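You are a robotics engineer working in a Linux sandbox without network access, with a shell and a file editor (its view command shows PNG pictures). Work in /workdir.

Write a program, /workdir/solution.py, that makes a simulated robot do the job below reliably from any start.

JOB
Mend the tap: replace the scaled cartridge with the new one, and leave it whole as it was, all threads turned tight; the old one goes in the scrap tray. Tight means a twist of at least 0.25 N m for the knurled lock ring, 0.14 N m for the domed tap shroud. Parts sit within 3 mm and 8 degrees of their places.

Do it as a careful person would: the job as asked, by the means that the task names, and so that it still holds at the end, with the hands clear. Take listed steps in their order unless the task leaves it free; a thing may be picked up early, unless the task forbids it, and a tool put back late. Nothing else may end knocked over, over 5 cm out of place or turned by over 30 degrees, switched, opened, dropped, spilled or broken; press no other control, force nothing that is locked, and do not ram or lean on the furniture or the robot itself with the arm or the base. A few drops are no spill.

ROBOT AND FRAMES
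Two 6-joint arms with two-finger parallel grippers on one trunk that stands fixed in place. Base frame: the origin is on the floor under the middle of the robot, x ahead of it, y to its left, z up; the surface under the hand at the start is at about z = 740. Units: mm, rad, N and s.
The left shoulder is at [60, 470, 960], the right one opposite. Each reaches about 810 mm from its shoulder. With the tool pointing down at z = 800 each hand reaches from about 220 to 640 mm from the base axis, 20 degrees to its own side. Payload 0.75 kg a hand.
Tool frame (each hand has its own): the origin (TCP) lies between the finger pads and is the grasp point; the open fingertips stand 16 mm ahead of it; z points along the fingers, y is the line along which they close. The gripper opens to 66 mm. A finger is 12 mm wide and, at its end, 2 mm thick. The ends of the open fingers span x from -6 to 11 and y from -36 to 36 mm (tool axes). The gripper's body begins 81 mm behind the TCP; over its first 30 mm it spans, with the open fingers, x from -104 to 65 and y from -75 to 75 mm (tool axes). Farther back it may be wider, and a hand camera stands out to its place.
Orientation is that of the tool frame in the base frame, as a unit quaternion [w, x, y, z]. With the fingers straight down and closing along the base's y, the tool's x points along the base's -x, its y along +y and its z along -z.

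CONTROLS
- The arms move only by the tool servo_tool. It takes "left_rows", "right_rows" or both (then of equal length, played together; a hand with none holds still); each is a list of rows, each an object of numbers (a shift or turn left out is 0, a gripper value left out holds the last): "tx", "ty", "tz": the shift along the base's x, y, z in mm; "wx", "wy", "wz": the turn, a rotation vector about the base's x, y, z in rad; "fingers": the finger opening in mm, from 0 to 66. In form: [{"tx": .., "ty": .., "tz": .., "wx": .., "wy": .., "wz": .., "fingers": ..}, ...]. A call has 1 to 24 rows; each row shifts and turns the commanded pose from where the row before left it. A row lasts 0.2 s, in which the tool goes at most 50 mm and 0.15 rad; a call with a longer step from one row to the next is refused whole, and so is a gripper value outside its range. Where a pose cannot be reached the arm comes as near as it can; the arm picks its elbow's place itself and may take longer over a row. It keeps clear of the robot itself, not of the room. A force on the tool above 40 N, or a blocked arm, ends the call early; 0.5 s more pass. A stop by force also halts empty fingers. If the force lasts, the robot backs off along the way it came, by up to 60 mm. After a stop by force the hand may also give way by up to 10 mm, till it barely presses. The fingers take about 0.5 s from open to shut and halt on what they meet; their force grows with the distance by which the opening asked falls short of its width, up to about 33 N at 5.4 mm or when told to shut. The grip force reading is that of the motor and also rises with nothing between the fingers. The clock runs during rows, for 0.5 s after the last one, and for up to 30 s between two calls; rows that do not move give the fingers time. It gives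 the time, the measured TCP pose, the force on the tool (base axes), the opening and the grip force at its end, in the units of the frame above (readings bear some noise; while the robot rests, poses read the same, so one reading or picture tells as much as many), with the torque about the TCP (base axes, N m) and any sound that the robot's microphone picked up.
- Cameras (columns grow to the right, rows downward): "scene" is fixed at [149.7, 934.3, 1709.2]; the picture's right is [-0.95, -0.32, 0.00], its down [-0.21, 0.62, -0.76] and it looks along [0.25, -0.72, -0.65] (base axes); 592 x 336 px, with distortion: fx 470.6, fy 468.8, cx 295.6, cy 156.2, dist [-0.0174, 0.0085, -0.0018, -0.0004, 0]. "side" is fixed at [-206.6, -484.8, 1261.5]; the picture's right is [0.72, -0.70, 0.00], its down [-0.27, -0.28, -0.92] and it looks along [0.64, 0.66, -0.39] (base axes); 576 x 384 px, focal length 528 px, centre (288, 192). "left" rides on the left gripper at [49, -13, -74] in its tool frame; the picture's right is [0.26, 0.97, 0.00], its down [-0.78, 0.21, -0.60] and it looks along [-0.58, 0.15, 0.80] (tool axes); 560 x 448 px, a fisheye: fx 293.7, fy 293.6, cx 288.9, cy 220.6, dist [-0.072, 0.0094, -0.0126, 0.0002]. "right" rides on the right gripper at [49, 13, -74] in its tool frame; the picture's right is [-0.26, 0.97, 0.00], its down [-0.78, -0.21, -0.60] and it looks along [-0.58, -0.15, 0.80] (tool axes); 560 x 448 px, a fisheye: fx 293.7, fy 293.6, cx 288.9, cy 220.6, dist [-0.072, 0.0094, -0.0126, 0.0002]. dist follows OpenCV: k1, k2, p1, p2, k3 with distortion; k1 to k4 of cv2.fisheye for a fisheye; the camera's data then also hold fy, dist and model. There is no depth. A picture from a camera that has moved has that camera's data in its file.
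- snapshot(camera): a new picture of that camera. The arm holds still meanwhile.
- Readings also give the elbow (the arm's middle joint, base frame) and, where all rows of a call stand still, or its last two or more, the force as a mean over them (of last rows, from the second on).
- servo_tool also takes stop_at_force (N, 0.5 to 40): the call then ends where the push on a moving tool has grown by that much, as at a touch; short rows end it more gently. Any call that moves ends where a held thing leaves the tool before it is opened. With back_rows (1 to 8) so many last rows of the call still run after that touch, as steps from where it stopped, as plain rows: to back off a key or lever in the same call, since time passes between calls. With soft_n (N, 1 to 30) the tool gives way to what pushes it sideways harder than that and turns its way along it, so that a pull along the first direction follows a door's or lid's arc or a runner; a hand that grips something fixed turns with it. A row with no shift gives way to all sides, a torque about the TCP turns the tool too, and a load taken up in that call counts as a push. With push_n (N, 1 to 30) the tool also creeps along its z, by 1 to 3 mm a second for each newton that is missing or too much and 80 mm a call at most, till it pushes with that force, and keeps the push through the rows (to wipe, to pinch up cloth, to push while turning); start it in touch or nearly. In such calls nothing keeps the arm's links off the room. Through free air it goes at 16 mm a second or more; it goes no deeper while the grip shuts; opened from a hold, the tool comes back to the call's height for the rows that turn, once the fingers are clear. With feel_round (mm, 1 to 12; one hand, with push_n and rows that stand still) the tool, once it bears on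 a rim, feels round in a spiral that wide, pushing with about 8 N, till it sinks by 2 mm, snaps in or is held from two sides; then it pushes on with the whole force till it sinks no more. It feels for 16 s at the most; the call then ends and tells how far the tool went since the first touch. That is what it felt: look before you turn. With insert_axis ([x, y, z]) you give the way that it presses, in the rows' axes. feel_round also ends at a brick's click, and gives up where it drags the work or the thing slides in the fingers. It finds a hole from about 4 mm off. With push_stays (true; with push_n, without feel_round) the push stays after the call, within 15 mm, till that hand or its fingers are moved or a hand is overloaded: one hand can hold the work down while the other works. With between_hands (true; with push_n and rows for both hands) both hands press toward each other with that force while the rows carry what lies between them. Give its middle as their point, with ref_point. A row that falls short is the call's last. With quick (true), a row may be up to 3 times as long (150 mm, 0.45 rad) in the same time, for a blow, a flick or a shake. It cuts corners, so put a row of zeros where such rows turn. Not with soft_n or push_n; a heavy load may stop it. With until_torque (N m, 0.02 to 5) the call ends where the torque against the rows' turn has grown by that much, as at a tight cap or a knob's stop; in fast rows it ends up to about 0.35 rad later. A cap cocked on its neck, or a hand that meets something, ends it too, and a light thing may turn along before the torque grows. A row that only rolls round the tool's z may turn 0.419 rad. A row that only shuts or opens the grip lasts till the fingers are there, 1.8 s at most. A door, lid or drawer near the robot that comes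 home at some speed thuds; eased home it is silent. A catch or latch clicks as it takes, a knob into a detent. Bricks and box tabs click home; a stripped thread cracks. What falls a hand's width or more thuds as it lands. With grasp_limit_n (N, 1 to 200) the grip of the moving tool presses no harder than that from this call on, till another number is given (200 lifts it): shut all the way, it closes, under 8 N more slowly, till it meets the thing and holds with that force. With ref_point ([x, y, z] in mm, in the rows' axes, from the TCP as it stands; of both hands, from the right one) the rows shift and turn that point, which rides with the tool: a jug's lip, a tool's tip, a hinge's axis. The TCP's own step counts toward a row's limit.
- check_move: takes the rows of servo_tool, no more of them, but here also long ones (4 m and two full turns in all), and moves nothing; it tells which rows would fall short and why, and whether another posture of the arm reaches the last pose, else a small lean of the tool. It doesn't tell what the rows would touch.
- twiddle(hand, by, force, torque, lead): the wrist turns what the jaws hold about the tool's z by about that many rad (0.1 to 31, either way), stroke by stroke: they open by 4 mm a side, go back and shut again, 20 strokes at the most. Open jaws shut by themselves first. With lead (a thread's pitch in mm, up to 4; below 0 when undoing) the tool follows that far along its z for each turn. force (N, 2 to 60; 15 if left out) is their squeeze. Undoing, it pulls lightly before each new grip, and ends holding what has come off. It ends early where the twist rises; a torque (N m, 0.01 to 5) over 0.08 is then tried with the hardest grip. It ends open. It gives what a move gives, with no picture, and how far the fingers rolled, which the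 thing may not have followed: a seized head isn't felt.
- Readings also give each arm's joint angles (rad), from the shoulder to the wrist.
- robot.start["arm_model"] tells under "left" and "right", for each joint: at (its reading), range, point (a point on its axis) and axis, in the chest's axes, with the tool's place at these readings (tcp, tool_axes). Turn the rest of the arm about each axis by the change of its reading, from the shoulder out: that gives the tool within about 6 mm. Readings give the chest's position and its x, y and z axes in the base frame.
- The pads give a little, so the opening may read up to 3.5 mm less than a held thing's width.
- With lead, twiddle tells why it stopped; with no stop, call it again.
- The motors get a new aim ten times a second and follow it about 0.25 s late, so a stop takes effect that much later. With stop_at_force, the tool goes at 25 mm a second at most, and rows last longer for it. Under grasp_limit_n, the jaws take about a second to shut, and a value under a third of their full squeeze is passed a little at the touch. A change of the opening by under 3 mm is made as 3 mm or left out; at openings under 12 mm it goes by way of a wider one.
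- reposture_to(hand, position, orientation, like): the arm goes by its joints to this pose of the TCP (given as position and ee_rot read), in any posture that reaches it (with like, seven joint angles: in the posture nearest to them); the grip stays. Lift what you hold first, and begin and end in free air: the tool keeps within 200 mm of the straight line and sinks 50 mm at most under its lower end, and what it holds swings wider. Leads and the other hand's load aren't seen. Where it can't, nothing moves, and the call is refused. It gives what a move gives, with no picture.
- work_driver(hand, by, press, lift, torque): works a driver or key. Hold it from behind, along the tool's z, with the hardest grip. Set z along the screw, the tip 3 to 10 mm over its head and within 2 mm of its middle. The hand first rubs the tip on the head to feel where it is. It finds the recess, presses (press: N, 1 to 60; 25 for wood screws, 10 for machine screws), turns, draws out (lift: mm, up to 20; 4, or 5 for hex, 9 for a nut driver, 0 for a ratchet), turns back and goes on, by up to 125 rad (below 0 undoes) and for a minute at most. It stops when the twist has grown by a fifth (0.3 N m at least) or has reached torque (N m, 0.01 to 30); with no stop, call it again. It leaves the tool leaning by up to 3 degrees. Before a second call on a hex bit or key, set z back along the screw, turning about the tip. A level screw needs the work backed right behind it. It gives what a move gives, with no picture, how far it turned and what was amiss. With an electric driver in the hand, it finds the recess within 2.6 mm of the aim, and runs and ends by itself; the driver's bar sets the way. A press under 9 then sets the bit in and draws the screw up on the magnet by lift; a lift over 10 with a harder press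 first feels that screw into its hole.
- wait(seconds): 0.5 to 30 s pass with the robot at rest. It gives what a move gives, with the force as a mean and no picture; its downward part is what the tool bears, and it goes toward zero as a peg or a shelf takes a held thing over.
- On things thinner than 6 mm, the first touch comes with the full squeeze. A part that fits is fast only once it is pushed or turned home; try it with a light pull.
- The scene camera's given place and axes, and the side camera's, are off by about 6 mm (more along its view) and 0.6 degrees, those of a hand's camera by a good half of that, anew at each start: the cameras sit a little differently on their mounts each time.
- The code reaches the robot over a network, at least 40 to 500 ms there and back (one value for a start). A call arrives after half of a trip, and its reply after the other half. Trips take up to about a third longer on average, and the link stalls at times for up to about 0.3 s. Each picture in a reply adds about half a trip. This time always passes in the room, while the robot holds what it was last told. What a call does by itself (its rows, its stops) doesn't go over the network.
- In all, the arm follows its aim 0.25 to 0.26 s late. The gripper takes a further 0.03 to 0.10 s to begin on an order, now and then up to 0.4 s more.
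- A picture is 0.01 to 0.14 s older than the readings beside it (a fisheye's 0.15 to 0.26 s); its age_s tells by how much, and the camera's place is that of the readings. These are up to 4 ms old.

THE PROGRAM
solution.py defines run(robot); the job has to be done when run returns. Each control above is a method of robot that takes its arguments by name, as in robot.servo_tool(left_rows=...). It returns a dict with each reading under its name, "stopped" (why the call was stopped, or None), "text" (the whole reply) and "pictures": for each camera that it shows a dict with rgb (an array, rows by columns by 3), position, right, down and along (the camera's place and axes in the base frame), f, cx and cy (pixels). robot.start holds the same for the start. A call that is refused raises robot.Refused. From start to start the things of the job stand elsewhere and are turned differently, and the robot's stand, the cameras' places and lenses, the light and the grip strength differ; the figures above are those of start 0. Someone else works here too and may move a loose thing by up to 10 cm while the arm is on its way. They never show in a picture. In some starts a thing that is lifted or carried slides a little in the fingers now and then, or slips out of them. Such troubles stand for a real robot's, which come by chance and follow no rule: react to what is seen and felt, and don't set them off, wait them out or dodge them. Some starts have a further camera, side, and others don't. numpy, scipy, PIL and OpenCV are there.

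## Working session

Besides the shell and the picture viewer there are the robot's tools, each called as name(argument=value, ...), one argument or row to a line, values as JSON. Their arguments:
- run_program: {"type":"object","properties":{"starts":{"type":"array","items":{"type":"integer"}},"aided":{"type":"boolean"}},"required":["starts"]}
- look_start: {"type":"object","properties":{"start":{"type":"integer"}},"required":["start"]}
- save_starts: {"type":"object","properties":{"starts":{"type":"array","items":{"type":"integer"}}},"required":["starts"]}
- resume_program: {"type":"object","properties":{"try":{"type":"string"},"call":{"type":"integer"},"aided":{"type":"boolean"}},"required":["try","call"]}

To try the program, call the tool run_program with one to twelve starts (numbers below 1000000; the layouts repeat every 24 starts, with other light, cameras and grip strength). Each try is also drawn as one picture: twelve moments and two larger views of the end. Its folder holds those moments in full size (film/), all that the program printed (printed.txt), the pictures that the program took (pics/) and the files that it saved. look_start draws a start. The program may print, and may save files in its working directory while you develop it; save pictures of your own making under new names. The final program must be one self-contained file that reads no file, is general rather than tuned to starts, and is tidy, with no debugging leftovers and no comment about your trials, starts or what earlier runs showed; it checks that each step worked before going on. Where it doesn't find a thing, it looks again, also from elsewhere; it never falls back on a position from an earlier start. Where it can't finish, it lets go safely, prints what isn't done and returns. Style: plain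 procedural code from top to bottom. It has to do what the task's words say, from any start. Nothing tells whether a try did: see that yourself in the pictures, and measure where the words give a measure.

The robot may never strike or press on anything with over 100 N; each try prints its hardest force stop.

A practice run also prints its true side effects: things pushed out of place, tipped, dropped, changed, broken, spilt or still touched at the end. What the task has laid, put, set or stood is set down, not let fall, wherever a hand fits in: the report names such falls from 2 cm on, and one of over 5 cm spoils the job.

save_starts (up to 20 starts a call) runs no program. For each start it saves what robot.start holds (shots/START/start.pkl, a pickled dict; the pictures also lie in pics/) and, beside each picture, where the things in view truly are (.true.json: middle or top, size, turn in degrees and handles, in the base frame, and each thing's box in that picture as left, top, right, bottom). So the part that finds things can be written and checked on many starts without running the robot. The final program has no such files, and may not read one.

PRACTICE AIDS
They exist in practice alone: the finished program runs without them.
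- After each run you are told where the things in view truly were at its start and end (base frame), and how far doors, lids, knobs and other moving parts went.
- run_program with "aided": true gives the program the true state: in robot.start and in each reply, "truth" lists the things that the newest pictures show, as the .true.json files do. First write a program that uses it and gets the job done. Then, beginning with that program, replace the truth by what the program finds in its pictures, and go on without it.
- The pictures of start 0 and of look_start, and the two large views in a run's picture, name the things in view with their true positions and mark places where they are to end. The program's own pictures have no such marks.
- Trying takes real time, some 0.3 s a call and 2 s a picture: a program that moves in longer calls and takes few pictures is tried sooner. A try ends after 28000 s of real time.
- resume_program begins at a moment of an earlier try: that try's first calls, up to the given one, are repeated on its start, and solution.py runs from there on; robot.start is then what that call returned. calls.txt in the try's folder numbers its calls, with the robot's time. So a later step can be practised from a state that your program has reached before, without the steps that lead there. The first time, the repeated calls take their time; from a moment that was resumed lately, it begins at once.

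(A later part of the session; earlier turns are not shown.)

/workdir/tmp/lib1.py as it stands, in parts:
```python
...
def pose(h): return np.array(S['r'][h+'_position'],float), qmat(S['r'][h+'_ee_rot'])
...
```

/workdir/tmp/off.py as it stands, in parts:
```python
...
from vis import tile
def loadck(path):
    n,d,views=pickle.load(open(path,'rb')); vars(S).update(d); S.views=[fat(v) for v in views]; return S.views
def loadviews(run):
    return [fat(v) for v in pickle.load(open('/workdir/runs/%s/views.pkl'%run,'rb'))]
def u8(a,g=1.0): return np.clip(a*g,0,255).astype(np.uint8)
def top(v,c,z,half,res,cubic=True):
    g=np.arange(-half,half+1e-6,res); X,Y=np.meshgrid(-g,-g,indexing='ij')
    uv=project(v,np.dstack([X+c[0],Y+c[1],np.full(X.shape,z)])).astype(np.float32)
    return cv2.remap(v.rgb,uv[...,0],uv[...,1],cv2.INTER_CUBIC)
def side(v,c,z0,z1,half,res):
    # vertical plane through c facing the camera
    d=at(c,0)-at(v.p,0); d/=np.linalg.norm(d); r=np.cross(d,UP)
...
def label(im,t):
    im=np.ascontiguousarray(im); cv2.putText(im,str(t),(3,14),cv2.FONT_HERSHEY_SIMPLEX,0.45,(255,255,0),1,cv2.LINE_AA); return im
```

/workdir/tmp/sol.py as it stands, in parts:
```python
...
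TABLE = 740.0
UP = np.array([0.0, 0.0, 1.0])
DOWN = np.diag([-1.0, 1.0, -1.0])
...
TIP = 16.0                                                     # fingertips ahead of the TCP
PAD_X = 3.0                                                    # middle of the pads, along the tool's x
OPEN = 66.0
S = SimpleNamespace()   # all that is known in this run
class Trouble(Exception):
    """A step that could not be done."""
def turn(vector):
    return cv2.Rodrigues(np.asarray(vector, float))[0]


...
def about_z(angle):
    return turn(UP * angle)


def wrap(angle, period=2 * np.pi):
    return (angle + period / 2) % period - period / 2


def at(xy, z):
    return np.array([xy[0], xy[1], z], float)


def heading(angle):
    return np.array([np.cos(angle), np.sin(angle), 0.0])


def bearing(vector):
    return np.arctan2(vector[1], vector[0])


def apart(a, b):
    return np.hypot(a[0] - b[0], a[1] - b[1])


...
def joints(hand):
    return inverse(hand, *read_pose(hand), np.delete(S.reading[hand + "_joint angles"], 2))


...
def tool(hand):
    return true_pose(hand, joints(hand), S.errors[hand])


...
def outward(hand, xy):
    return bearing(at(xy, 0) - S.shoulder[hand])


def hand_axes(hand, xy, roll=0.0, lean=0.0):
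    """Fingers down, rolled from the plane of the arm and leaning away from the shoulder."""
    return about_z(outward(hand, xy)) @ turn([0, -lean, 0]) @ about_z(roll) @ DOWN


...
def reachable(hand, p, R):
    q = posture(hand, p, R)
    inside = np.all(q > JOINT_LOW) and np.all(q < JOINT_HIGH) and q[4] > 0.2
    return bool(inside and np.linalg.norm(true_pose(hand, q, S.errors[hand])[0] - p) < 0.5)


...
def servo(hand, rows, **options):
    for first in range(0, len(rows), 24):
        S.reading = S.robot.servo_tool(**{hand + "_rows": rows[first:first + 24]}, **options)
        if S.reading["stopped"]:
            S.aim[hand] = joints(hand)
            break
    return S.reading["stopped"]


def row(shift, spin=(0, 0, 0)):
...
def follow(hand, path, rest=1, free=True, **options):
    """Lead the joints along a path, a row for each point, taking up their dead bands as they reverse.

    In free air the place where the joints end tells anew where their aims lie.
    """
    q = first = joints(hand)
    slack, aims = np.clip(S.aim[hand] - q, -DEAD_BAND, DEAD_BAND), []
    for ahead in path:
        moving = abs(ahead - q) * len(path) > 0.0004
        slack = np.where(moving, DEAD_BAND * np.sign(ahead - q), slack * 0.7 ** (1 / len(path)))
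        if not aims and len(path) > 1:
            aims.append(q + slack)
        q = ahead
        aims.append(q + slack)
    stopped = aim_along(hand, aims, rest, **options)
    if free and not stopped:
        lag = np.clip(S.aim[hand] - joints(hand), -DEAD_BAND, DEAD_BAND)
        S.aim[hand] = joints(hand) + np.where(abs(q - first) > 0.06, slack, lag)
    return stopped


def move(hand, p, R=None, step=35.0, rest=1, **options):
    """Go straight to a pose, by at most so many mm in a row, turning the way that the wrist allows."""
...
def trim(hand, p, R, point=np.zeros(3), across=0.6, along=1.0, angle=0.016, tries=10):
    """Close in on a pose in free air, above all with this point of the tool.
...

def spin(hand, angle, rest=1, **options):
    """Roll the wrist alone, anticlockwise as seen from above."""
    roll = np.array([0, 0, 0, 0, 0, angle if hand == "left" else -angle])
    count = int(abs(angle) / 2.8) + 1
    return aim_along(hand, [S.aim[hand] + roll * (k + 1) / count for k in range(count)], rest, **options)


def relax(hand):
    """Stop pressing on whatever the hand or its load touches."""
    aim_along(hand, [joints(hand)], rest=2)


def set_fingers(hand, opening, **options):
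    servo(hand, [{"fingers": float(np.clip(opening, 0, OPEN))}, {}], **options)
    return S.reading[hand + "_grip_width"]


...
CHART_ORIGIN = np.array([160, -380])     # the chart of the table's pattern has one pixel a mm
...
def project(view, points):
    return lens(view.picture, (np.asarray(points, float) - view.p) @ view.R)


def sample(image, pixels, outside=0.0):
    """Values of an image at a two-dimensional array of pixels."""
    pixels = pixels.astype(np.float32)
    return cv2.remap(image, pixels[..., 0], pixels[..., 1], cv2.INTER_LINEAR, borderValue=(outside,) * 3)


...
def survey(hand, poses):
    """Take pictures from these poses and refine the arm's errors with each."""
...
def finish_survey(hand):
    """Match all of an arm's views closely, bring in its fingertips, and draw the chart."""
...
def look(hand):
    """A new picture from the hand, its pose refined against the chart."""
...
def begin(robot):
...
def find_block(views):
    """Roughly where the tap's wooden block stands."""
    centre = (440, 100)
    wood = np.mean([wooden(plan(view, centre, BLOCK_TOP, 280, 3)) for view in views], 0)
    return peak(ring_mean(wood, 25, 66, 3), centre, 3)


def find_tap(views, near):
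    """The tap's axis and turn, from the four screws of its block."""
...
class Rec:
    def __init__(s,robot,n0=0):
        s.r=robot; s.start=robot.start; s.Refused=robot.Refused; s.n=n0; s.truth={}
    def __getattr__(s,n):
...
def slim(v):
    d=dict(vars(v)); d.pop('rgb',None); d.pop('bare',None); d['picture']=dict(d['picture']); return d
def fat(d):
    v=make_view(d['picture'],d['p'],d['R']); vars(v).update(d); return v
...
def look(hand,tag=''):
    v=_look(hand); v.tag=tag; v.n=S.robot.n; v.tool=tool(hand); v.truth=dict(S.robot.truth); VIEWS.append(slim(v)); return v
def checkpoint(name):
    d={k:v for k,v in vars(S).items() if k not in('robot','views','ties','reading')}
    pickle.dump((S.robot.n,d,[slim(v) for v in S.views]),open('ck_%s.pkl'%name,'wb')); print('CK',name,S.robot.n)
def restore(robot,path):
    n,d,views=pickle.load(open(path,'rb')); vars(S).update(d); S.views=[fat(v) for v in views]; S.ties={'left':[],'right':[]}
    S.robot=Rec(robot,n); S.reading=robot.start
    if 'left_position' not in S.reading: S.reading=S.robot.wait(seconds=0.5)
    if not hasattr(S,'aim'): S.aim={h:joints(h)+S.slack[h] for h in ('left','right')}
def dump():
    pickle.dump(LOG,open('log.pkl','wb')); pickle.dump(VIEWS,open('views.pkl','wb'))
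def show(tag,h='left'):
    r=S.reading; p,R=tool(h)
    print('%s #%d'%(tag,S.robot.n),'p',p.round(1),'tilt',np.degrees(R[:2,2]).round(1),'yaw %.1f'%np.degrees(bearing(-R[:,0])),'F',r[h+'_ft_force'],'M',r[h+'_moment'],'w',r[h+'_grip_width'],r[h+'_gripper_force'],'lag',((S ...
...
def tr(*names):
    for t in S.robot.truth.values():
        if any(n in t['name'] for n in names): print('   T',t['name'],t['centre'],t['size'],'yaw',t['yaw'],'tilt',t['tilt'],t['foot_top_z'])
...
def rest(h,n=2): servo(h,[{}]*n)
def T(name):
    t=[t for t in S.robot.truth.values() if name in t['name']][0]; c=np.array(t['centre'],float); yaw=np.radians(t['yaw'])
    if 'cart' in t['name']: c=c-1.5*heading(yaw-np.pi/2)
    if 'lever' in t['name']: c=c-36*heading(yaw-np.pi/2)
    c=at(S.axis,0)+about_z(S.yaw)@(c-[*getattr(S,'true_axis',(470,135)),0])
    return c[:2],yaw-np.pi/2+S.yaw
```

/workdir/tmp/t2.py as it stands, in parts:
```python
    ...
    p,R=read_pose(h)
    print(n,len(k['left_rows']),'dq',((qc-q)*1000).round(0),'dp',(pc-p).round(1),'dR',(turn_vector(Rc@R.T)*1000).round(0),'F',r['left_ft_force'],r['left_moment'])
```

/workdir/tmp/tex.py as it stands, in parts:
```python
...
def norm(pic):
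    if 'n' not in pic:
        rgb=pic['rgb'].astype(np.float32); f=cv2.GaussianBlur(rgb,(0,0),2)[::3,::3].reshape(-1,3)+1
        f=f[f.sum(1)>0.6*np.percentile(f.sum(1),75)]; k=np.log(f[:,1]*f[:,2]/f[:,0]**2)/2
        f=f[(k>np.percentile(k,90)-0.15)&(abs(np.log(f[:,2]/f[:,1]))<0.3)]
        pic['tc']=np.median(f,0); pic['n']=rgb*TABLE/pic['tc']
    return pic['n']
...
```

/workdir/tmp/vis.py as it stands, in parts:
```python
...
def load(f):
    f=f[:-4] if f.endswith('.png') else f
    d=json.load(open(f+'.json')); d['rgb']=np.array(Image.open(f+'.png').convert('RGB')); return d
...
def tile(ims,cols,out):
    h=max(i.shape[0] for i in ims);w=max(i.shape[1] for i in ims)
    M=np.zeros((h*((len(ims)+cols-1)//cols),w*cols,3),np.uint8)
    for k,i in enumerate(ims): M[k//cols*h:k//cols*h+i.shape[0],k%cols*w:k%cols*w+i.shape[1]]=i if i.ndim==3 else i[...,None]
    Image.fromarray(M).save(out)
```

View /workdir/tmp/a.png

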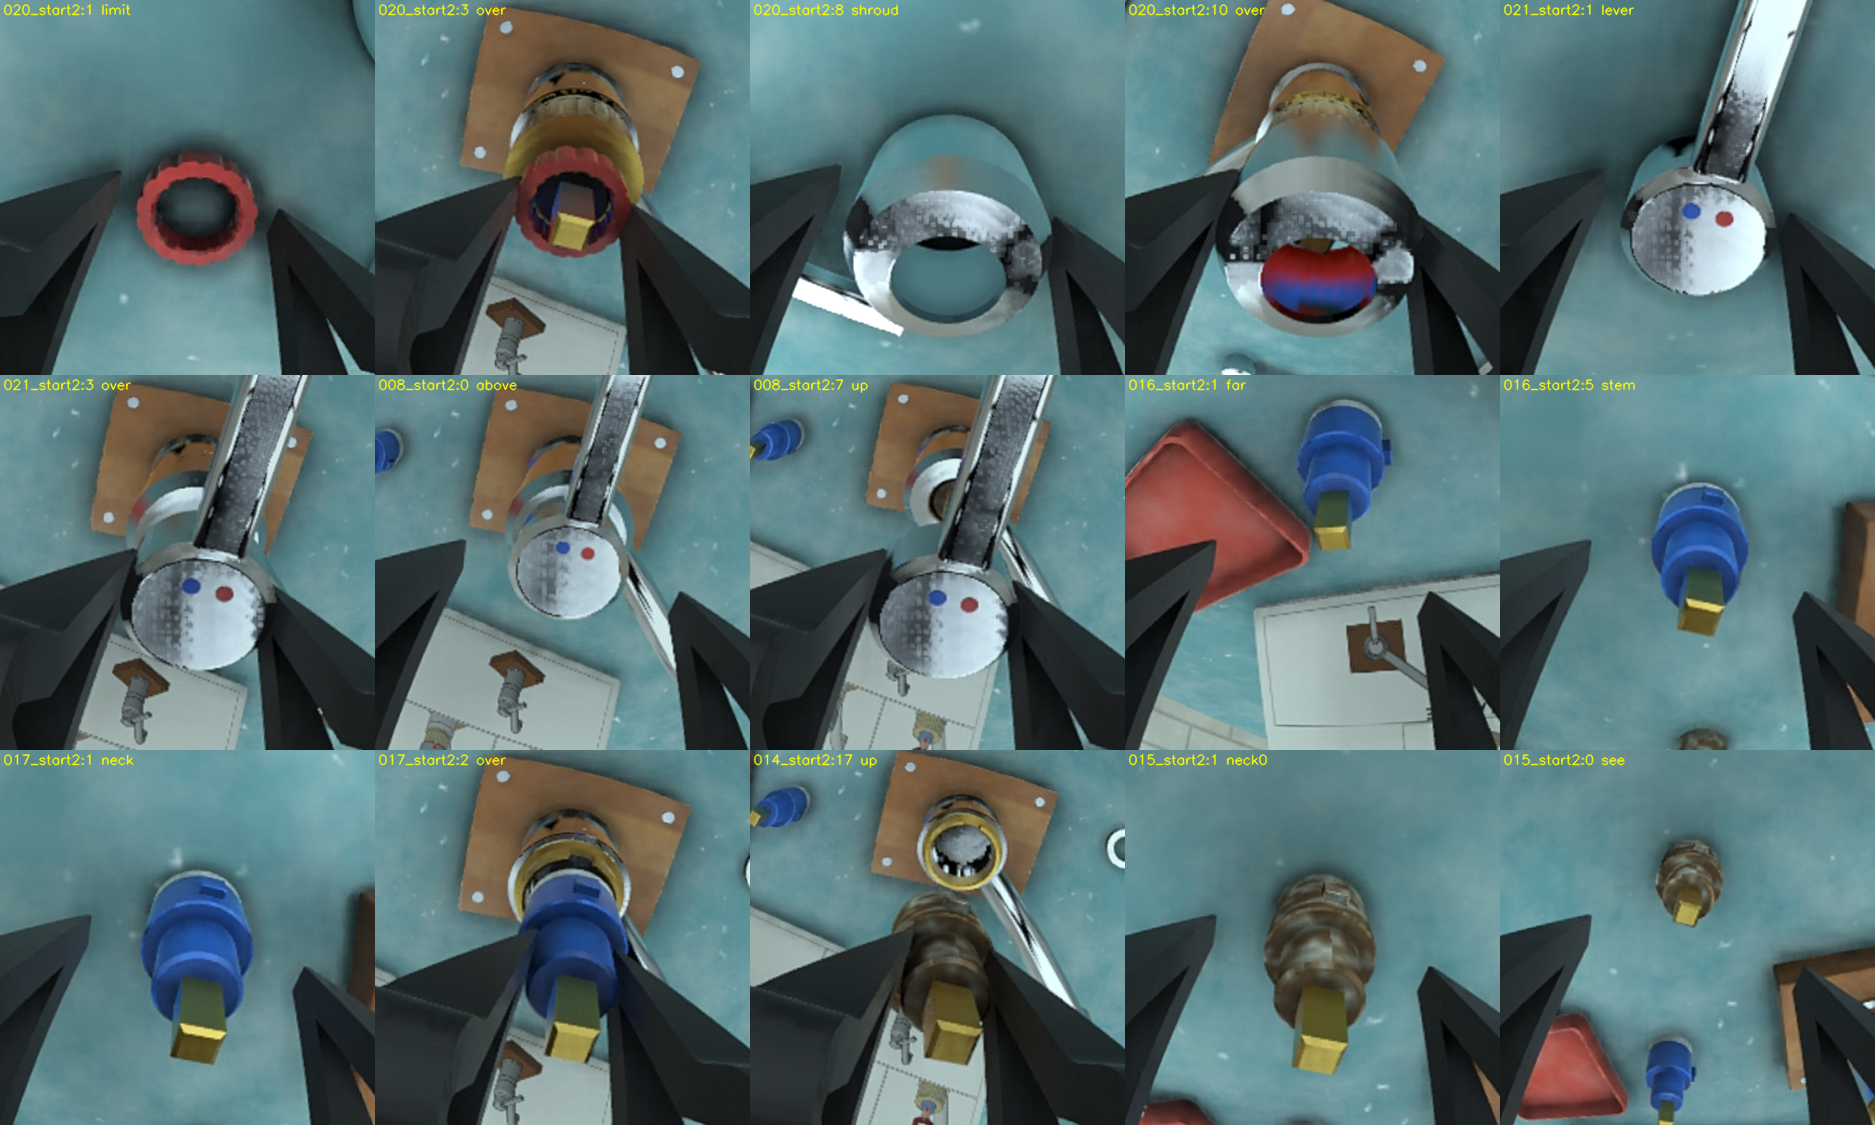

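```bash
cd /workdir/tmp; cat > t5.py <<'E'
from off import *
V=loadck('/workdir/runs/021_start2/ck_leverover.pkl'); A=S.axis; print(A,S.yaw,len(V))
ims=[]
for v in (V[0],V[3],V[4],V[5],V[6],V[7]):
    im=u8(top(v,A+[60,70],850,130,0.6)); ims.append(label(im,v.p.round()))
# side planes along the spout
for v in (V[2],V[7],V[8]):
    d=heading(np.radians(55)); U,Z=np.meshgrid(np.arange(-40,220.1,0.6),np.arange(960,699.9,-0.6))
    im=u8(sample(v.rgb,project(v,at(A,0)+U[...,None]*d+Z[...,None]*UP)))
    for z in (760,800,840,880): cv2.line(im,(0,int((960-z)/0.6)),(434,int((960-z)/0.6)),(255,255,0),1)
    ims.append(label(im,v.p.round()))
tile(ims,3,'a.png')
E
python3 t5.py
```

```text
[471.   130.62] -0.012078851106336917 10
```

View /workdir/tmp/a.png

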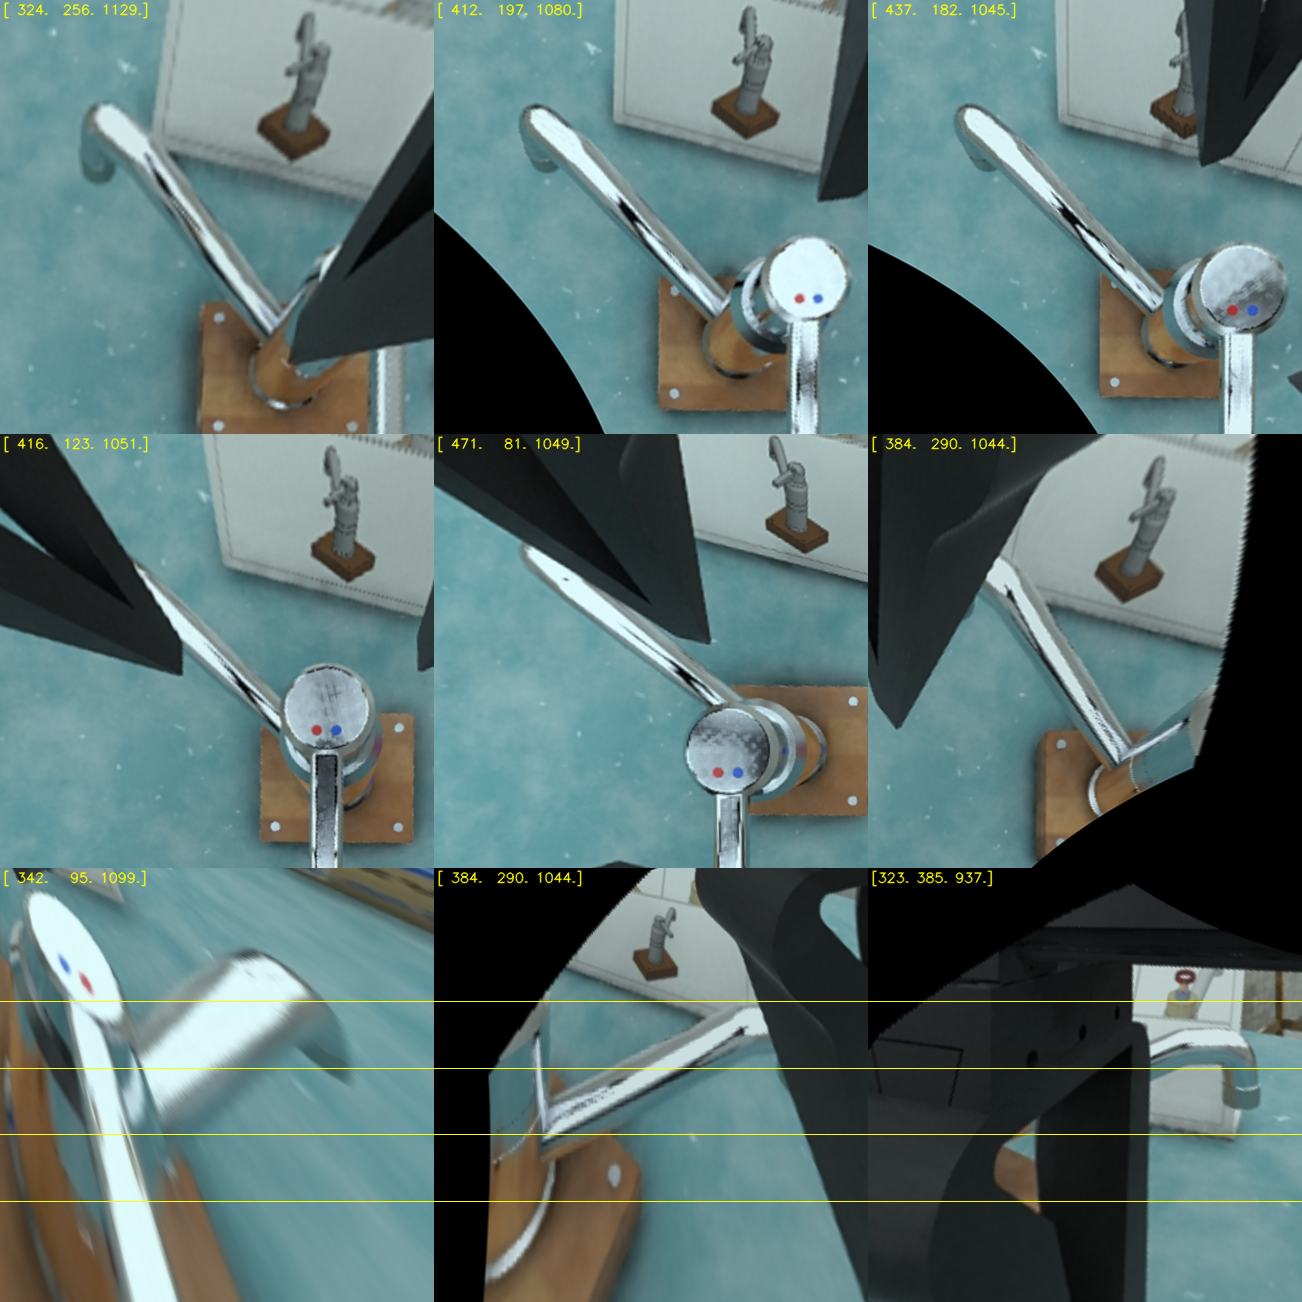

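```bash
cd /workdir; python3 - <<'E'
import pickle,glob,collections,re
c=collections.Counter()
for f in glob.glob('runs/*/log.pkl'):
    try: L=pickle.load(open(f,'rb'))
    except Exception as e: continue
    for it in L:
        if len(it)!=4: continue
        n,name,k,r=it
        if isinstance(r,dict):
            if r.get('stopped'): c[('STOP',re.sub(r'[-\d.]+','#',r['stopped']))]+=1
            for l in r.get('text','').split('\n'):
                if not l.startswith(('time','left_','right_','chest','left joints','right joints','truth')): c[re.sub(r'[-\d.]+','#',l)[:200]]+=1
for k,v in c.most_common(40): print(v,k)
print(list(r.keys()))
E
ls runs/021_start2; cat runs/021_start2/*.txt | tail -5 | cut -c1-300
```

```text
243 taken
5 fingers rolled: #
5 strokes: #
4 ('STOP', 'the arm has no room for the strokes')
4 stopped: the arm has no room for the strokes
2 ('STOP', 'stopped in row # (left hand): the torque grew by the amount asked; the commanded pose is now the measured one')
2 stopped in row # (left hand): the torque grew by the amount asked; the commanded pose is now the measured one
2 ('STOP', "stopped in row # (left hand): the force on the tool changed by as much as was asked; the commanded pose now lies on the row's line, as far along as the tool got")
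2 stopped in row # (left hand): the force on the tool changed by as much as was asked; the commanded pose now lies on the row's line, as far along as the tool got
2 ('STOP', 'stopped in row # (left hand): the force on the tool passed its limit at # N (the readings are from after the stop); the commanded pose is now the measured one')
2 stops so far: #, the hardest at # N
2 stopped in row # (left hand): the force on the tool passed its limit at # N (the readings are from after the stop); the commanded pose is now the measured one
1 ('STOP', 'stopped in row # (left hand): the held thing left the tool; the commanded pose is now the measured one')
1 stopped in row # (left hand): the held thing left the tool; the commanded pose is now the measured one
1 heard: snap
1 heard: pop
['stopped', 'text', 'taken', 'truth']
calls.txt
ck_leverover.pkl
film
film.png
log.pkl
pics
printed.txt
solution.py
views.pkl
   T tap lever [434.0, 135.0, 901.0] [40.0, 112.0, 25.0] yaw -90.0 tilt 1 [888.0, 915.0]
in 860 #794 p [475.7 131.3 902.1] tilt [ 1.8 -1.1] yaw -0.7 F [1.3, 2.3, 21.1] M [0.24, 0.26, -0.04] w 38.1 33.4 lag [ 8 58  7  6 -7 -2] 
   T tap lever [434.0, 135.0, 902.0] [40.0, 112.0, 25.0] yaw -90.0 tilt 0 [889.0, 914.0]
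relax #796 p [475.3 131.2 902. ] tilt [ 1.8 -1.1] yaw -0.7 F [7.9, -6.8, -0.6] M [0.14, -0.18, -0.05] w 38.1 32.8 lag [-1  1 -1  0  1 -1] 
   T tap lever [434.0, 135.0, 902.0] [40.0, 112.0, 25.0] yaw -90.0 tilt 0 [889.0, 914.0]
```

```bash
cd /workdir; python3 - <<'E'
import re
s=open('src/a_arm.py').read()
s=s.replace('''def hand_axes(hand, xy, roll=0.0, lean=0.0):
    """Fingers down, rolled from the plane of the arm and leaning away from the shoulder."""
    return about_z(outward(hand, xy)) @ turn([0, -lean, 0]) @ about_z(roll) @ DOWN
''','''def hand_axes(hand, xy, roll=0.0, lean=0.0):
    """Fingers down, rolled out of the plane of the arm and leaning away from the hand's camera."""
    return about_z(outward(hand, xy) + roll) @ turn([0, -lean, 0]) @ DOWN
''')
s=s.replace('''        if S.reading["stopped"]:
            S.aim[hand] = joints(hand)
            break
''','''        if S.reading["stopped"]:
            S.aim[hand] = joints(hand)
            if "left the tool" in S.reading["stopped"]:
                raise Trouble("the part slipped out of the fingers")
            break
''')
s=s.replace('''    if free and not stopped:
        lag''','''    if free and stopped:
        raise Trouble("the %s arm was stopped on its way" % hand)
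    if free:
        lag''')
s=s.replace('''def spin(hand, angle, rest=1, **options):
    """Roll the wrist alone, anticlockwise as seen from above."""
    roll = np.array([0, 0, 0, 0, 0, angle if hand == "left" else -angle])
    count = int(abs(angle) / 2.8) + 1
''','''def spin(hand, angle, step=2.8, rest=1, **options):
    """Roll the wrist alone, anticlockwise as seen from above."""
    roll = np.array([0, 0, 0, 0, 0, angle if hand == "left" else -angle])
    count = int(np.ceil(abs(angle) / step))
''')
open('src/a_arm.py','w').write(s)
E
cat > src/bz_parts.py <<'E'
# ---------------------------------------------------------------- the parts
def make_part(name, seat, entry, height, radius, grip, width, squeeze, pitch=0.0):
    """A part's frame has its origin in the middle of its underside; its x points to the lever's bar or the lug.

    seat, entry: the height of its underside when it is home, and where it starts to fit closely on its way there.
    grip, width, squeeze: the height of the TCP above its underside, the opening there, and the force that it bears.
    """
    return SimpleNamespace(**locals())


LEVER = make_part("lever", 889, 904, 25, 20, 20, 38.1, 200)
SHROUD = make_part("shroud", 840, 872, 47, 26, 32, 52.0, 200, pitch=1.0)
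LIMIT = make_part("hot limit ring", 872, 884, 9, 16.5, 17.5, 32.2, 20)
LOCK = make_part("lock ring", 844.5, 868, 27.5, 23, 24, 46.0, 200, pitch=1.5)
WASHER = make_part("thrust washer", 862, 884, 6, 19, 17, 37.0, 15)
OLD = make_part("scaled cartridge", 826, 856, 78, 17.5, 55, 22.7, 200)
NEW = make_part("new cartridge", 826, 856, 78, 17.5, 55, 22.7, 200)
STACK = [WASHER, LOCK, LIMIT, SHROUD, LEVER]      # what sits on the cartridge, from the bottom up
PARTS = [OLD, NEW, *STACK]


E
cat > src/d_job.py <<'E'
# ---------------------------------------------------------------- room to move
SPOUT = 0.87          # the spout's bearing in the tap's frame
HOME = {"left": at((330, 400), 1040), "right": at((300, -300), 1040)}
STROKE = 2.4          # the wrist rolls this far to either side when it turns a thread


def obstacles(without=None):
    """Upright posts that stand for the things on the table: x, y, radius and top."""
    tap = about_z(S.yaw)
    posts = [(*S.axis, 28, 858)]
    posts += [(*S.axis + d * heading(S.yaw + SPOUT)[:2], 14, min(864, 814 + 0.36 * d)) for d in range(40, 200, 15)]
    posts += [(*S.axis + (tap @ [x, y, 0])[:2], 16, 769) for x in (-40, -13, 13, 40) for y in (-50, -25, 0, 25, 50)]
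    posts += [(*S.tray + (about_z(S.tray_yaw) @ [x, y, 0])[:2], 16, 763)
              for x in (-50, -25, 0, 25, 50) for y in (-40, -20, 0, 20, 40) if abs(x) == 50 or abs(y) == 40]
    for part in PARTS:
        if part is not without and part.place != "hand":
            posts += [(*p[:2], radius, p[2] + radius) for p, radius in bulk(part)]
    return np.array(posts)


def bulk(part):
    """Balls that fill a part."""
    heights = np.arange(part.height - part.radius, min(part.radius, part.height - part.radius) - 0.1, -10)
    balls = [([0, 0, z], part.radius) for z in heights]
    if part is LEVER:
        balls += [([x, 0, 15], 9) for x in range(25, 90, 10)]
    return [(part.p + part.R @ centre, radius) for centre, radius in balls]


def hand_points(opening):
    """Points on the fingers, the gripper's body and its camera, in the tool's frame."""
    fingers = [(3 + x * (6 + 0.2 * back), side * (opening / 2 + y * (3 + 0.42 * back)), TIP - back)
               for back in range(0, 100, 12) for side in (-1, 1) for x in (-1, 1) for y in (0, 1)]
    body = [(x, y, -81) for x in (-104, -70, -35, 0, 35, 65) for y in (-75, -37, 0, 37, 75)]
    return np.array(fingers + body + [(x, y, -65) for x in (40, 65) for y in (-25, 0, 25)], float)


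def room(points, posts):
    """The least distance from any of these points to the posts."""
    sideways = np.linalg.norm(points[:, None, :2] - posts[:, :2], axis=2) - posts[:, 2]
    above = points[:, None, 2] - posts[:, 3]
    return np.where((sideways > 0) & (above > 0), np.hypot(sideways, above), np.maximum(sideways, above)).min()


def free_spot(hand, near, radius, without=None, usable=lambda xy: True):
    """The place on the bare table, within easy reach, that lies nearest to a point and has this much room."""
    bare = cv2.morphologyEx((S.chart[1] > 0).astype(np.uint8), cv2.MORPH_CLOSE, np.ones((15, 15)))
    margin = cv2.distanceTransform(np.pad(bare, 1), cv2.DIST_L2, 5)[1:-1, 1:-1]
    posts = obstacles(without)
    spots = np.argwhere(margin[::10, ::10] > 35) * 10 + CHART_ORIGIN
    spots = [xy for xy in spots if xy[0] > 290 and 270 < apart(xy, S.shoulder[hand]) < 570]
    for share in (1.0, 0.8, 0.6):
        for xy in sorted(spots, key=lambda xy: apart(xy, near)):
            if room(at(xy, TABLE)[None], posts) > share * radius and usable(xy):
                return xy.astype(float)
    raise Trouble("there is no free place on the table")


def travel(hand, p, R):
    """Go up as far as the things on the way call for, across, and down to a pose."""
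    here, axes = tool(hand)
    part, posts = S.load[hand], obstacles()
    below = TIP + 4 if part is None else max(TIP, part.held[0][2]) + 4
    way = (p - here)[:2]
    along = np.clip((posts[:, :2] - here[:2]) @ way / (way @ way + 1e-6), 0, 1)
    gaps = np.linalg.norm(here[:2] + along[:, None] * way - posts[:, :2], axis=1) - posts[:, 2]
    height = max([790, *posts[gaps < 100, 3]]) + 10 + below
    if here[2] < height - 5:
        move(hand, at(here, height), axes, step=25)
    move(hand, at(p, max(height, p[2])), R)
    if p[2] < height:
        move(hand, p, R, step=25)


def stow(hand):
    travel(hand, HOME[hand], hand_axes(hand, HOME[hand]))


# ---------------------------------------------------------------- handling parts
def grip_point(part, foot, R):
    """Where the TCP has to be to grip a part that stands upright at this point."""
    return foot + UP * (part.grip - 8) - R @ [0 if part.pitch else 2, 0, 8]


def opening_for(part):
    return min(OPEN, part.width + 22)


def close_on(hand, part):
    """Grip a part and note how it lies in the hand."""
    width = set_fingers(hand, 0, grasp_limit_n=part.squeeze)
    if abs(width - part.width) > 2.5:
        let_go(hand, part)
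        raise Trouble("the fingers did not close on the %s" % part.name)
    p, R = tool(hand)
    part.held = ((part.p - p) @ R * [1, 0, 1], R.T @ part.R)


def let_go(hand, part):
    relax(hand)
    set_fingers(hand, opening_for(part))
    S.load[hand] = None


def in_hand(hand, part):
    """Where the held part is now."""
    if abs(S.reading[hand + "_grip_width"] - part.width) > 3:
        raise Trouble("the %s has slipped" % part.name)
    p, R = tool(hand)
    part.p, part.R = p + R @ part.held[0], R @ part.held[1]
    return part.p


def grip_choices(hand, part, foot, wanted=None):
    """The ways to grip a part that stands at this point, best first: cost, roll and lean."""
    posts, points, choices = obstacles(part), hand_points(opening_for(part)), []
    for lean in (0.0, 0.2, 0.35, 0.5, 0.65) if part in (OLD, NEW) else (0.0,):
        for roll in (np.arange(-2.6, 2.7, 0.2) if lean == 0 else np.arange(-0.6, 0.7, 0.2)) if wanted is None else wanted:
            R = hand_axes(hand, foot, roll, lean)
            p = grip_point(part, foot, R)
            space = room(p + points @ R.T, posts)
            if space > 3 and reachable(hand, p, R) and reachable(hand, p + UP * 130, R):
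                choices.append((4 * lean + 0.1 * abs(roll) + 0.1 * max(0, 20 - space), roll, lean))
    return sorted(choices)


def pick_up(hand, part, roll, lean):
    R = hand_axes(hand, part.p, roll, lean)
    set_fingers(hand, opening_for(part))
    hover = UP * (part.height - part.grip + TIP + 20)
    travel(hand, grip_point(part, part.p, R) + hover, R)
    rest(hand)
    locate(part, [look(hand, 'hover ' + part.name)])
    p = grip_point(part, part.p, R)
    move(hand, p + hover * 0.8, R)
    trim(hand, p + hover * 0.8, R, across=1.5, along=3, angle=0.03)
    move(hand, p + UP * 3, R, step=8)
    trim(hand, p, R)
    look(hand, 'around ' + part.name)
    close_on(hand, part)
    part.place, S.load[hand] = "hand", part


def pose_for(part, foot, axes):
    """The pose of the tool at which the held part has this one."""
    R = axes @ part.held[1].T
    return foot - R @ part.held[0], R


def upright(hand, part, R):
    """The axes of the held part when it is stood upright from the tool axes R."""
    axes = R @ part.held[1]
    return turn(np.cross(axes[:, 2], UP)) @ axes


def set_down(hand, part, foot, R, place="table"):
    axes = about_z(bearing(upright(hand, part, R)[:, 0]))
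    p, R = pose_for(part, foot, axes)
    travel(hand, p + UP * 25, R)
    rest(hand)
    look(hand, 'held ' + part.name)
    in_hand(hand, part)
    move(hand, p + UP * 10, R, step=8)
    trim(hand, p + UP * 8, R, across=2, along=2, angle=0.03)
    move(hand, p - UP * 3, R, step=3, rest=2, free=False, stop_at_force=8)
    in_hand(hand, part)
    show('down ' + part.name, hand)
    let_go(hand, part)
    part.p, part.R, part.place = at(part.p, foot[2]), axes, place
    move(hand, p + UP * (part.height - part.grip + TIP + 20), R, step=15, rest=3)
    locate(part, [look(hand, 'put ' + part.name)])


def ferry(part, goal, place="table"):
    """Stand a cartridge at a goal with whichever hand does that best."""
    plans = []
    for hand in ("left", "right"):
        ends = grip_choices(hand, part, goal)
        plans += [(cost + more, hand, roll, end_roll, lean) for cost, roll, lean in grip_choices(hand, part, part.p)
                  for more, end_roll, end_lean in ends if end_lean == lean]
    if not plans:
        raise Trouble("no hand can bring the %s there" % part.name)
    _, hand, roll, end_roll, lean = min(plans)
    print('ferry', part.name, hand, roll, end_roll, lean)
    if hand == "right":
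        stow("left")
    pick_up(hand, part, roll, lean)
    set_down(hand, part, goal, hand_axes(hand, goal, end_roll, lean), place)
    if hand == "right":
        stow("right")


def staging_spot(part):
    """A free place that both hands reach."""
    return at(free_spot("left", (350, 0), 60, part, lambda xy: apart(xy, S.shoulder["right"]) < 640), TABLE)


# ---------------------------------------------------------------- taking the tap apart
def roll_left():
    """How far the left hand is rolled out of the plane of its arm."""
    return joints("left")[5]


def grip_on_tap(part, R):
    p = grip_point(part, part.p, R)
    trim("left", p, R)
    close_on("left", part)


def reach_onto_tap(part, R):
    p = grip_point(part, part.p, R)
    set_fingers("left", OPEN if part.pitch else opening_for(part))
    travel("left", at(p, 940), R)
    trim("left", at(p, 940), R, across=1.5, along=3, angle=0.03)
    look("left", 'ontap ' + part.name)
    move("left", p + UP * 2, R, step=12)


def unscrew(part):
    """Turn the part anticlockwise, stroke by stroke and under a light pull, till it follows the pull."""
    R = hand_axes("left", S.axis, -STROKE)
    reach_onto_tap(part, R)
    for stroke in range(9):
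        grip_on_tap(part, R)
        p = tool("left")[0]
        move("left", p + UP * 7, step=4, rest=2, free=False)
        spin("left", 2 * STROKE, rest=2)
        rise = tool("left")[0][2] - p[2]
        show('stroke %d rise %.1f' % (stroke, rise))
        if rise > 3.5:
            return
        let_go("left", part)
        part.p[2] = min(part.p[2] + 0.76 * part.pitch, part.seat + 3 * part.pitch)
        spin("left", -2 * STROKE)
    raise Trouble("the %s does not come unscrewed" % part.name)


def take_off(part):
    if part.pitch:
        unscrew(part)
        R = about_z(bearing(-tool("left")[1][:, 0])) @ DOWN
    else:
        R = about_z(S.yaw) @ DOWN
        reach_onto_tap(part, R)
        grip_on_tap(part, R)
    part.place, S.load["left"] = "hand", part
    p = grip_point(part, at(S.axis, part.p[2]), R)
    for lift in (12, 24, 36, 48):
        move("left", p + UP * lift, R, step=4, rest=2, free=False)
        show('lift %d' % lift)
        if in_hand("left", part)[2] > part.entry + 3:
            break
    else:
        raise Trouble("the %s does not come off" % part.name)
    move("left", grip_point(part, at(S.axis, 920), R), R, step=12, rest=2)
    look("left", 'off ' + part.name)
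    tr(part.name)
    if part is OLD:
        spot = staging_spot(part)
    else:
        spot = at(free_spot("left", (450, 520) if part is LEVER else (380, 280), 80), TABLE)
    set_down("left", part, spot, hand_axes("left", spot))


# ---------------------------------------------------------------- building it up
def twist():
    """The torque against the left hand's clockwise roll."""
    return S.reading["left_moment"][2]


def screw_on(part, tight):
    """Turn the part clockwise, stroke by stroke and under a light push, till it takes this torque."""
    R = hand_axes("left", S.axis, STROKE)
    turned, idle = 0.0, []
    for stroke in range(9):
        spin("left", STROKE - roll_left())
        grip_on_tap(part, R)
        if turned < 7:
            move("left", tool("left")[0] - UP * 5, step=3, rest=1, free=False)
        start = roll_left()
        while roll_left() > 0.3 - STROKE:
            if not spin("left", -min(1.3, roll_left() + STROKE), step=0.06, rest=2, until_torque=0.15):
                idle.append(twist())
                continue
            friction = np.clip(np.median(idle) if idle else 0.15, 0.05, 0.25)
            for _ in range(12):
                show('tight turned %.2f idle %.2f' % (turned + start - roll_left(), friction))
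                if twist() - friction > tight:
                    let_go("left", part)
                    return
                spin("left", -0.045 / part.pitch ** -1 / 1.5, step=0.02, rest=2)
        turned += start - roll_left()
        show('screw %.2f' % turned)
        let_go("left", part)
        part.p[2] = max(part.seat, part.seat + part.pitch * (3 - turned / (2 * np.pi)))
    raise Trouble("the %s does not come tight" % part.name)


def press_home(part):
    """Press on the lever with the shut fingertips till it clicks."""
    R = about_z(S.yaw) @ DOWN
    p = at(S.axis, part.seat + part.height + TIP) - R @ [PAD_X, 0, 0]
    move("left", p + UP * 20, R, step=12)
    set_fingers("left", 0, grasp_limit_n=15)
    trim("left", p + UP * 14, R)
    for depth in range(0, 44, 6):
        stopped = move("left", p - UP * depth, R, step=3, rest=2, free=False)
        show('press %d' % depth)
        if stopped or "snap" in S.reading["text"]:
            break
    relax("left")
    move("left", p + UP * 20, R, step=12)
    set_fingers("left", OPEN)


def put_on(part):
    if part is NEW and not [c for c in grip_choices("left", part, part.p) if c[2] == 0]:
        ferry(part, staging_spot(part))
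    axes = about_z(S.yaw + np.pi)
    facing = wrap(bearing(part.R[:, 0]) + np.pi - outward("left", part.p))
    rolls = wrap(facing + (np.array([0]) if part is LEVER else np.arange(-2.6, 2.7, 0.2)))
    choices = [(cost - 0.1 * abs(roll) + 0.2 * abs(wrap(roll - facing)), roll) for cost, roll, lean in grip_choices("left", part, part.p, rolls)
               if lean == 0 and abs(wrap(S.yaw + roll - facing - outward("left", S.axis))) < 2.7]
    if not choices:
        raise Trouble("there is no room to grip the %s" % part.name)
    pick_up("left", part, min(choices)[1], 0.0)
    if part.pitch:
        axes = about_z(bearing((hand_axes("left", S.axis, 0.7) @ part.held[1])[:, 0]))
    travel("left", *pose_for(part, at(S.axis, 918), axes))
    rest("left")
    look("left", 'held ' + part.name)
    tr(part.name)
    in_hand("left", part)
    p, R = pose_for(part, at(S.axis, part.entry + 4), axes)
    trim("left", *pose_for(part, at(S.axis, 914), axes), across=1.5, along=3, angle=0.03)
    move("left", p + UP * 2, R, step=8)
    trim("left", p, R, part.held[0])
    look("left", 'entry ' + part.name)
    tr(part.name)
    move("left", p - UP * 14, R, step=3, rest=2, free=False)
    show('entered %.1f' % (in_hand("left", part)[2] - part.entry))
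    resting = part.seat + 3 * part.pitch
    for push in (3, 9, 15, 21)[:4 if part is NEW else 2]:
        move("left", *pose_for(part, at(S.axis, resting - push), axes), step=4, rest=2, free=False)
        show('pushed %d: %.1f' % (push, in_hand("left", part)[2] - resting))
        if part.p[2] < resting + 0.5 and push > 3:
            break
    let_go("left", part)
    part.p, part.R, part.place = at(S.axis, resting), axes, "tap"
    look("left", 'on ' + part.name)
    tr(part.name)
    if part.pitch:
        screw_on(part, 0.38 if part is LOCK else 0.26)
    if part is LEVER:
        press_home(part)
    move("left", at(S.axis, 940), step=15, rest=3)
    look("left", 'home ' + part.name)
    tr(part.name)


# ---------------------------------------------------------------- the job
def survey_poses(hand, rows):
    side = 1 if hand == "left" else -1
    return [(np.array([x, side * y, z], float), hand_axes(hand, (x, side * y), side * roll, lean)) for x, y, z, roll, lean in rows]


def get_bearings():
    for hand in ("right", "left"):
        set_fingers(hand, OPEN)
    move("right", HOME["right"], hand_axes("right", HOME["right"]))
    overview = [(380, 260, 1050, 0.3, 0), (380, 170, 1050, 0.3, 0), (400, 70, 1030, 0.1, 0.1), (430, 140, 1000, -0.7, 0)]
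    survey("left", survey_poses("left", overview))
    block = find_block(S.views)[0]
    survey("left", survey_poses("left", [(*block, 965, roll, 0) for roll in (-0.5, 0.7, 2.0)]
                                + [(420, 330, 960, 1.0, 0), (370, 400, 880, 0, 0), (400, 440, 880, -1.2, 0.25)]))
    print(finish_survey("left"))
    found = find_tap(S.views, find_block(S.views[:4])[0])
    if found is None:
        raise Trouble("the tap was not found")
    S.axis, S.yaw = found
    move("left", HOME["left"], hand_axes("left", HOME["left"]))
    survey("right", survey_poses("right", [(360, 170, 1040, 0.3, 0), (380, 70, 1030, 0.1, 0.1), (430, 140, 1000, -0.7, 0),
                                           (430, 120, 950, 0.8, 0), (440, 130, 950, 2.0, 0), (440, 110, 900, 0, 0.3),
                                           (360, 100, 880, -0.3, 0), (380, 300, 880, -1.2, 0.25)]))
    print(finish_survey("right"))
    move("right", HOME["right"], hand_axes("right", HOME["right"]))
    for part in PARTS:
        part.p, part.R, part.place = at(S.axis, part.seat), about_z(S.yaw + np.pi), "tap"
    S.load = {"left": None, "right": None}
    NEW.place = "table"
    locate(NEW, S.views)
    find_tray(S.views)


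def mend(first=0):
    steps = [lambda part=part: take_off(part) for part in [*STACK[::-1], OLD]]
    steps += [lambda: ferry(OLD, at(S.tray, TABLE + 4), "tray")]
    steps += [lambda part=part: put_on(part) for part in [NEW, *STACK]]
    for k, step in enumerate(steps):
        if k >= first:
            checkpoint('s%d' % k)
            step()
    stow("left")
E
python3 - <<'E'
s=open('/workdir/src/dev.py').read()
s=s.replace('''    pickle.dump((S.robot.n,d,[slim(v) for v in S.views]),open('ck_%s.pkl'%name,'wb')); print('CK',name,S.robot.n)''','''    d['load']={h:(p.name if p else None) for h,p in getattr(S,'load',{}).items()}; d['parts']=[dict(vars(p)) for p in PARTS]; d['truth']=dict(S.robot.truth)
    d.pop('chart')
    if not os.path.exists('base.pkl'): pickle.dump((S.chart,[slim(v) for v in S.views]),open('base.pkl','wb'))
    pickle.dump((S.robot.n,d),open('ck_%s.pkl'%name,'wb')); print('CK',name,S.robot.n)''')
s=s.replace('''    n,d,views=pickle.load(open(path,'rb')); vars(S).update(d); S.views=[fat(v) for v in views]; S.ties={'left':[],'right':[]}
    S.robot=Rec(robot,n); S.reading=robot.start''','''    n=loadck(path); S.robot=Rec(robot,n); S.reading=robot.start; S.robot.truth=S.truth''')
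s=s.replace('''def restore(robot,path):''','''def loadck(path):
    c=pickle.load(open(path,'rb')); vars(S).update(c[1]); S.ties={'left':[],'right':[]}
    if len(c)==3: views=c[2]
    else:
        S.chart,views=pickle.load(open(os.path.dirname(path)+'/base.pkl','rb'))
        for p,d in zip(PARTS,S.parts):
            for k in ('p','R','place','held'):
                if k in d: setattr(p,k,d[k])
        S.load={h:([p for p in PARTS if p.name==n][0] if n else None) for h,n in S.load.items()}
    S.views=[fat(v) for v in views]; return c[0]
def restore(robot,path):''')
s=s.replace("v.truth=dict(S.robot.truth); VIEWS","v.truth=dict(S.robot.truth); v.parts={p.name:(p.p.copy(),p.R.copy(),p.place,getattr(p,'held',None)) for p in PARTS if hasattr(p,'p')}; VIEWS")
s=s.replace("s.n=n0; s.truth={}","s.n=n0; s.truth={t['name']:t for t in robot.start.get('truth',[]) or [] if 'centre' in t}")
open('/workdir/src/dev.py','w').write(s)
s=open('/workdir/tmp/off.py').read()
import re
s=re.sub(r"def loadck\(path\):\n.*\n","",s)
open('/workdir/tmp/off.py','w').write(s)
E
cat > tmp/f1.py <<'E'

def locate(part,views):
    P,lug=T(part.name); t=[t for t in S.robot.truth.values() if part.name in t['name']][0]
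    if hasattr(part,'p') and part.p[2]<760: print('   locate',part.name,(P-part.p[:2]).round(1),'tilt',t['tilt'],t['foot_top_z'])
    part.p=at(P,744 if part.place=='tray' else 740)
    if part in (LEVER,NEW,OLD): part.R=about_z(lug)
    if t['tilt']>20: raise Trouble('lying')
def find_tray(views):
    S.tray,y=T('tray'); S.tray_yaw=y+np.pi/2
def run(robot):
    begin(Rec(robot)); S.true_axis=[t for t in S.robot.truth.values() if 'shroud' in t['name']][0]['centre'][:2]
    try:
        get_bearings(); print(S.axis,S.yaw,S.errors)
        mend()
    except Trouble as e:
        print('TROUBLE',e); show('x'); S.robot.wait(seconds=2); look('left','trouble'); S.robot.snapshot(camera='scene'); tr('')
    finally: dump()
E
cat > build.sh <<'E'
#!/bin/bash
# usage: build.sh experiment.py  (dev build)
cd /workdir/src; cat a_arm.py <(echo; echo) b_cam.py bz_parts.py c_see.py d_job.py dev.py <(echo) > ../tmp/sol.py; cat ../tmp/sol.py ${1:+../$1} > ../solution.py
E
./build.sh tmp/f1.py; python3 -c "import solution"
```

```text
(no output)
```

run_program(
  starts=[0],
  aided=true,
)

```text
start 0: the program ran to its end; ended at 1061 s after 627 calls; force stops 0; side effects: none; picture: runs/022_start0/film.png
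truly, at the start (base frame, mm): new cartridge middle [296.0, 102.0, 779.0], turned 90.0 degrees; domed tap shroud middle [470.0, 135.0, 864.0], turned -90.0 degrees; tap lever middle [434.0, 135.0, 902.0], turned -90.0 degrees; scrap tray top [475.0, -140.0, 744.0], turned -90.0 degrees; scrap tray middle [475.0, -140.0, 751.0], turned -90.0 degrees
truly, at the end (base frame, mm): new cartridge middle [468.0, 135.0, 865.0], turned -90.0 degrees; domed tap shroud middle [470.0, 135.0, 864.0], turned 16.0 degrees; tap lever middle [434.0, 135.0, 902.0], turned -90.0 degrees; scaled cartridge middle [470.0, -142.0, 783.0], turned -169.0 degrees; scrap tray top [475.0, -140.0, 744.0], turned -90.0 degrees; scrap tray middle [475.0, -140.0, 751.0], turned -90.0 degrees
-4.5, 2.4, 6.4] M [0.35, -0.14, 0.12] w 52.5 32.1 lag [ 0 24  3 -1  3 -9] 
screw 9.58 #550 p [467.5 131.2 871.9] tilt [ 0.7 -0.7] yaw -176.8 F [1.3, -1.8, 9.3] M [-0.13, 0.16, 0.13] w 51.5 32.5 lag [ 4 26 -2 -2  7 -3] 
screw 14.36 #561 p [467.8 130.9 872.9] tilt [-0.4 -0.2] yaw -176.3 F [-0.9, -0.1, 0.2] M [0.29, -0.05, 0.13] w 51.5 33.2 lag [ 4  3  2 -3  2 -4] 
tight turned 18.94 idle 0.13 #570 p [468.  130.9 872.7] tilt [-0.4 -0.6] yaw -163.6 F [5.2, -3.1, 2.5] M [0.01, 0.3, -0.34] w 51.5 31.2 lag [0 0 0 0 0 0] stopped in row 14 (left hand): the torque grew by the amount asked; the commanded pose is now the measured one
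tight turned 18.95 idle 0.13 #571 p [468.  131.  872.7] tilt [-0.4 -0.6] yaw -164.1 F [4.4, -4.2, 1.9] M [0.56, 0.03, 0.33] w 51.5 31.0 lag [  0   0  -1   0   0 -22] 
tight turned 18.96 idle 0.13 #572 p [468.  131.  872.7] tilt [-0.4 -0.6] yaw -164.7 F [-3.6, 1.5, 0.5] M [0.09, 0.0, 0.74] w 51.5 31.3 lag [  0   0  -1   0   0 -42] 
   T domed tap shroud [470.0, 135.0, 864.0] [52.0, 52.0, 47.0] yaw 16.0 tilt 0 [840.0, 887.0]
CK s12 576
   locate lever [0. 0.] tilt 0 [740.0, 765.0]
   T tap lever [437.0, 134.0, 930.0] [40.0, 112.0, 25.0] yaw -90.0 tilt 0 [917.0, 943.0]
   T tap lever [435.0, 135.0, 921.0] [40.0, 112.0, 25.0] yaw -90.0 tilt 1 [908.0, 934.0]
entered -13.1 #606 p [468.4 130.9 911.2] tilt [-0.7  0.3] yaw -0.2 F [1.5, -1.9, 2.4] M [0.09, 0.0, -0.02] w 38.1 32.7 lag [-5  6 14  0 -7  4] 
pushed 3: 1.3 #607 p [468.4 131.1 910.6] tilt [-0.4 -0.1] yaw -0.1 F [11.2, -9.5, 2.5] M [-0.01, 0.11, -0.08] w 38.1 33.5 lag [ -3 -11  17  -4 -13   1] 
pushed 9: 1.1 #608 p [468.5 130.7 910.4] tilt [ 0.1 -0.1] yaw -0.2 F [0.3, 0.8, 14.1] M [0.13, 0.25, 0.07] w 38.1 33.0 lag [  4  27  22   1 -20  -8] 
   T tap lever [434.0, 135.0, 903.0] [40.0, 112.0, 25.0] yaw -90.0 tilt 0 [890.0, 915.0]
press 0 #618 p [469.5 131.8 932.2] tilt [ 0.2 -0.2] yaw 0.0 F [12.9, -10.2, 2.2] M [0.05, 0.08, -0.05] w 1.0 0.1 lag [-1 -2 -3  1  4  2] 
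press 6 #619 p [469.4 132.8 931. ] tilt [ 0.2 -0.1] yaw -0.2 F [-5.3, 3.5, 7.4] M [0.05, 0.06, 0.1] w 0.0 25.2 lag [  0  30   6   2 -10  -4] 
press 12 #620 p [469.4 132.5 930.7] tilt [ 0.6 -0.3] yaw 0.1 F [2.9, -2.1, 17.6] M [0.24, 0.33, -0.11] w 0.0 26.0 lag [  5  39  10   4 -15   1] 
press 18 #621 p [469.1 132.5 930. ] tilt [ 0.8 -0.6] yaw 0.1 F [-12.3, 10.4, 14.6] M [-0.08, 0.11, 0.07] w 0.0 26.1 lag [  4  49   9   2 -18  -8] heard: snap
   T tap lever [434.0, 135.0, 902.0] [40.0, 112.0, 25.0] yaw -90.0 tilt 0 [889.0, 914.0]
```

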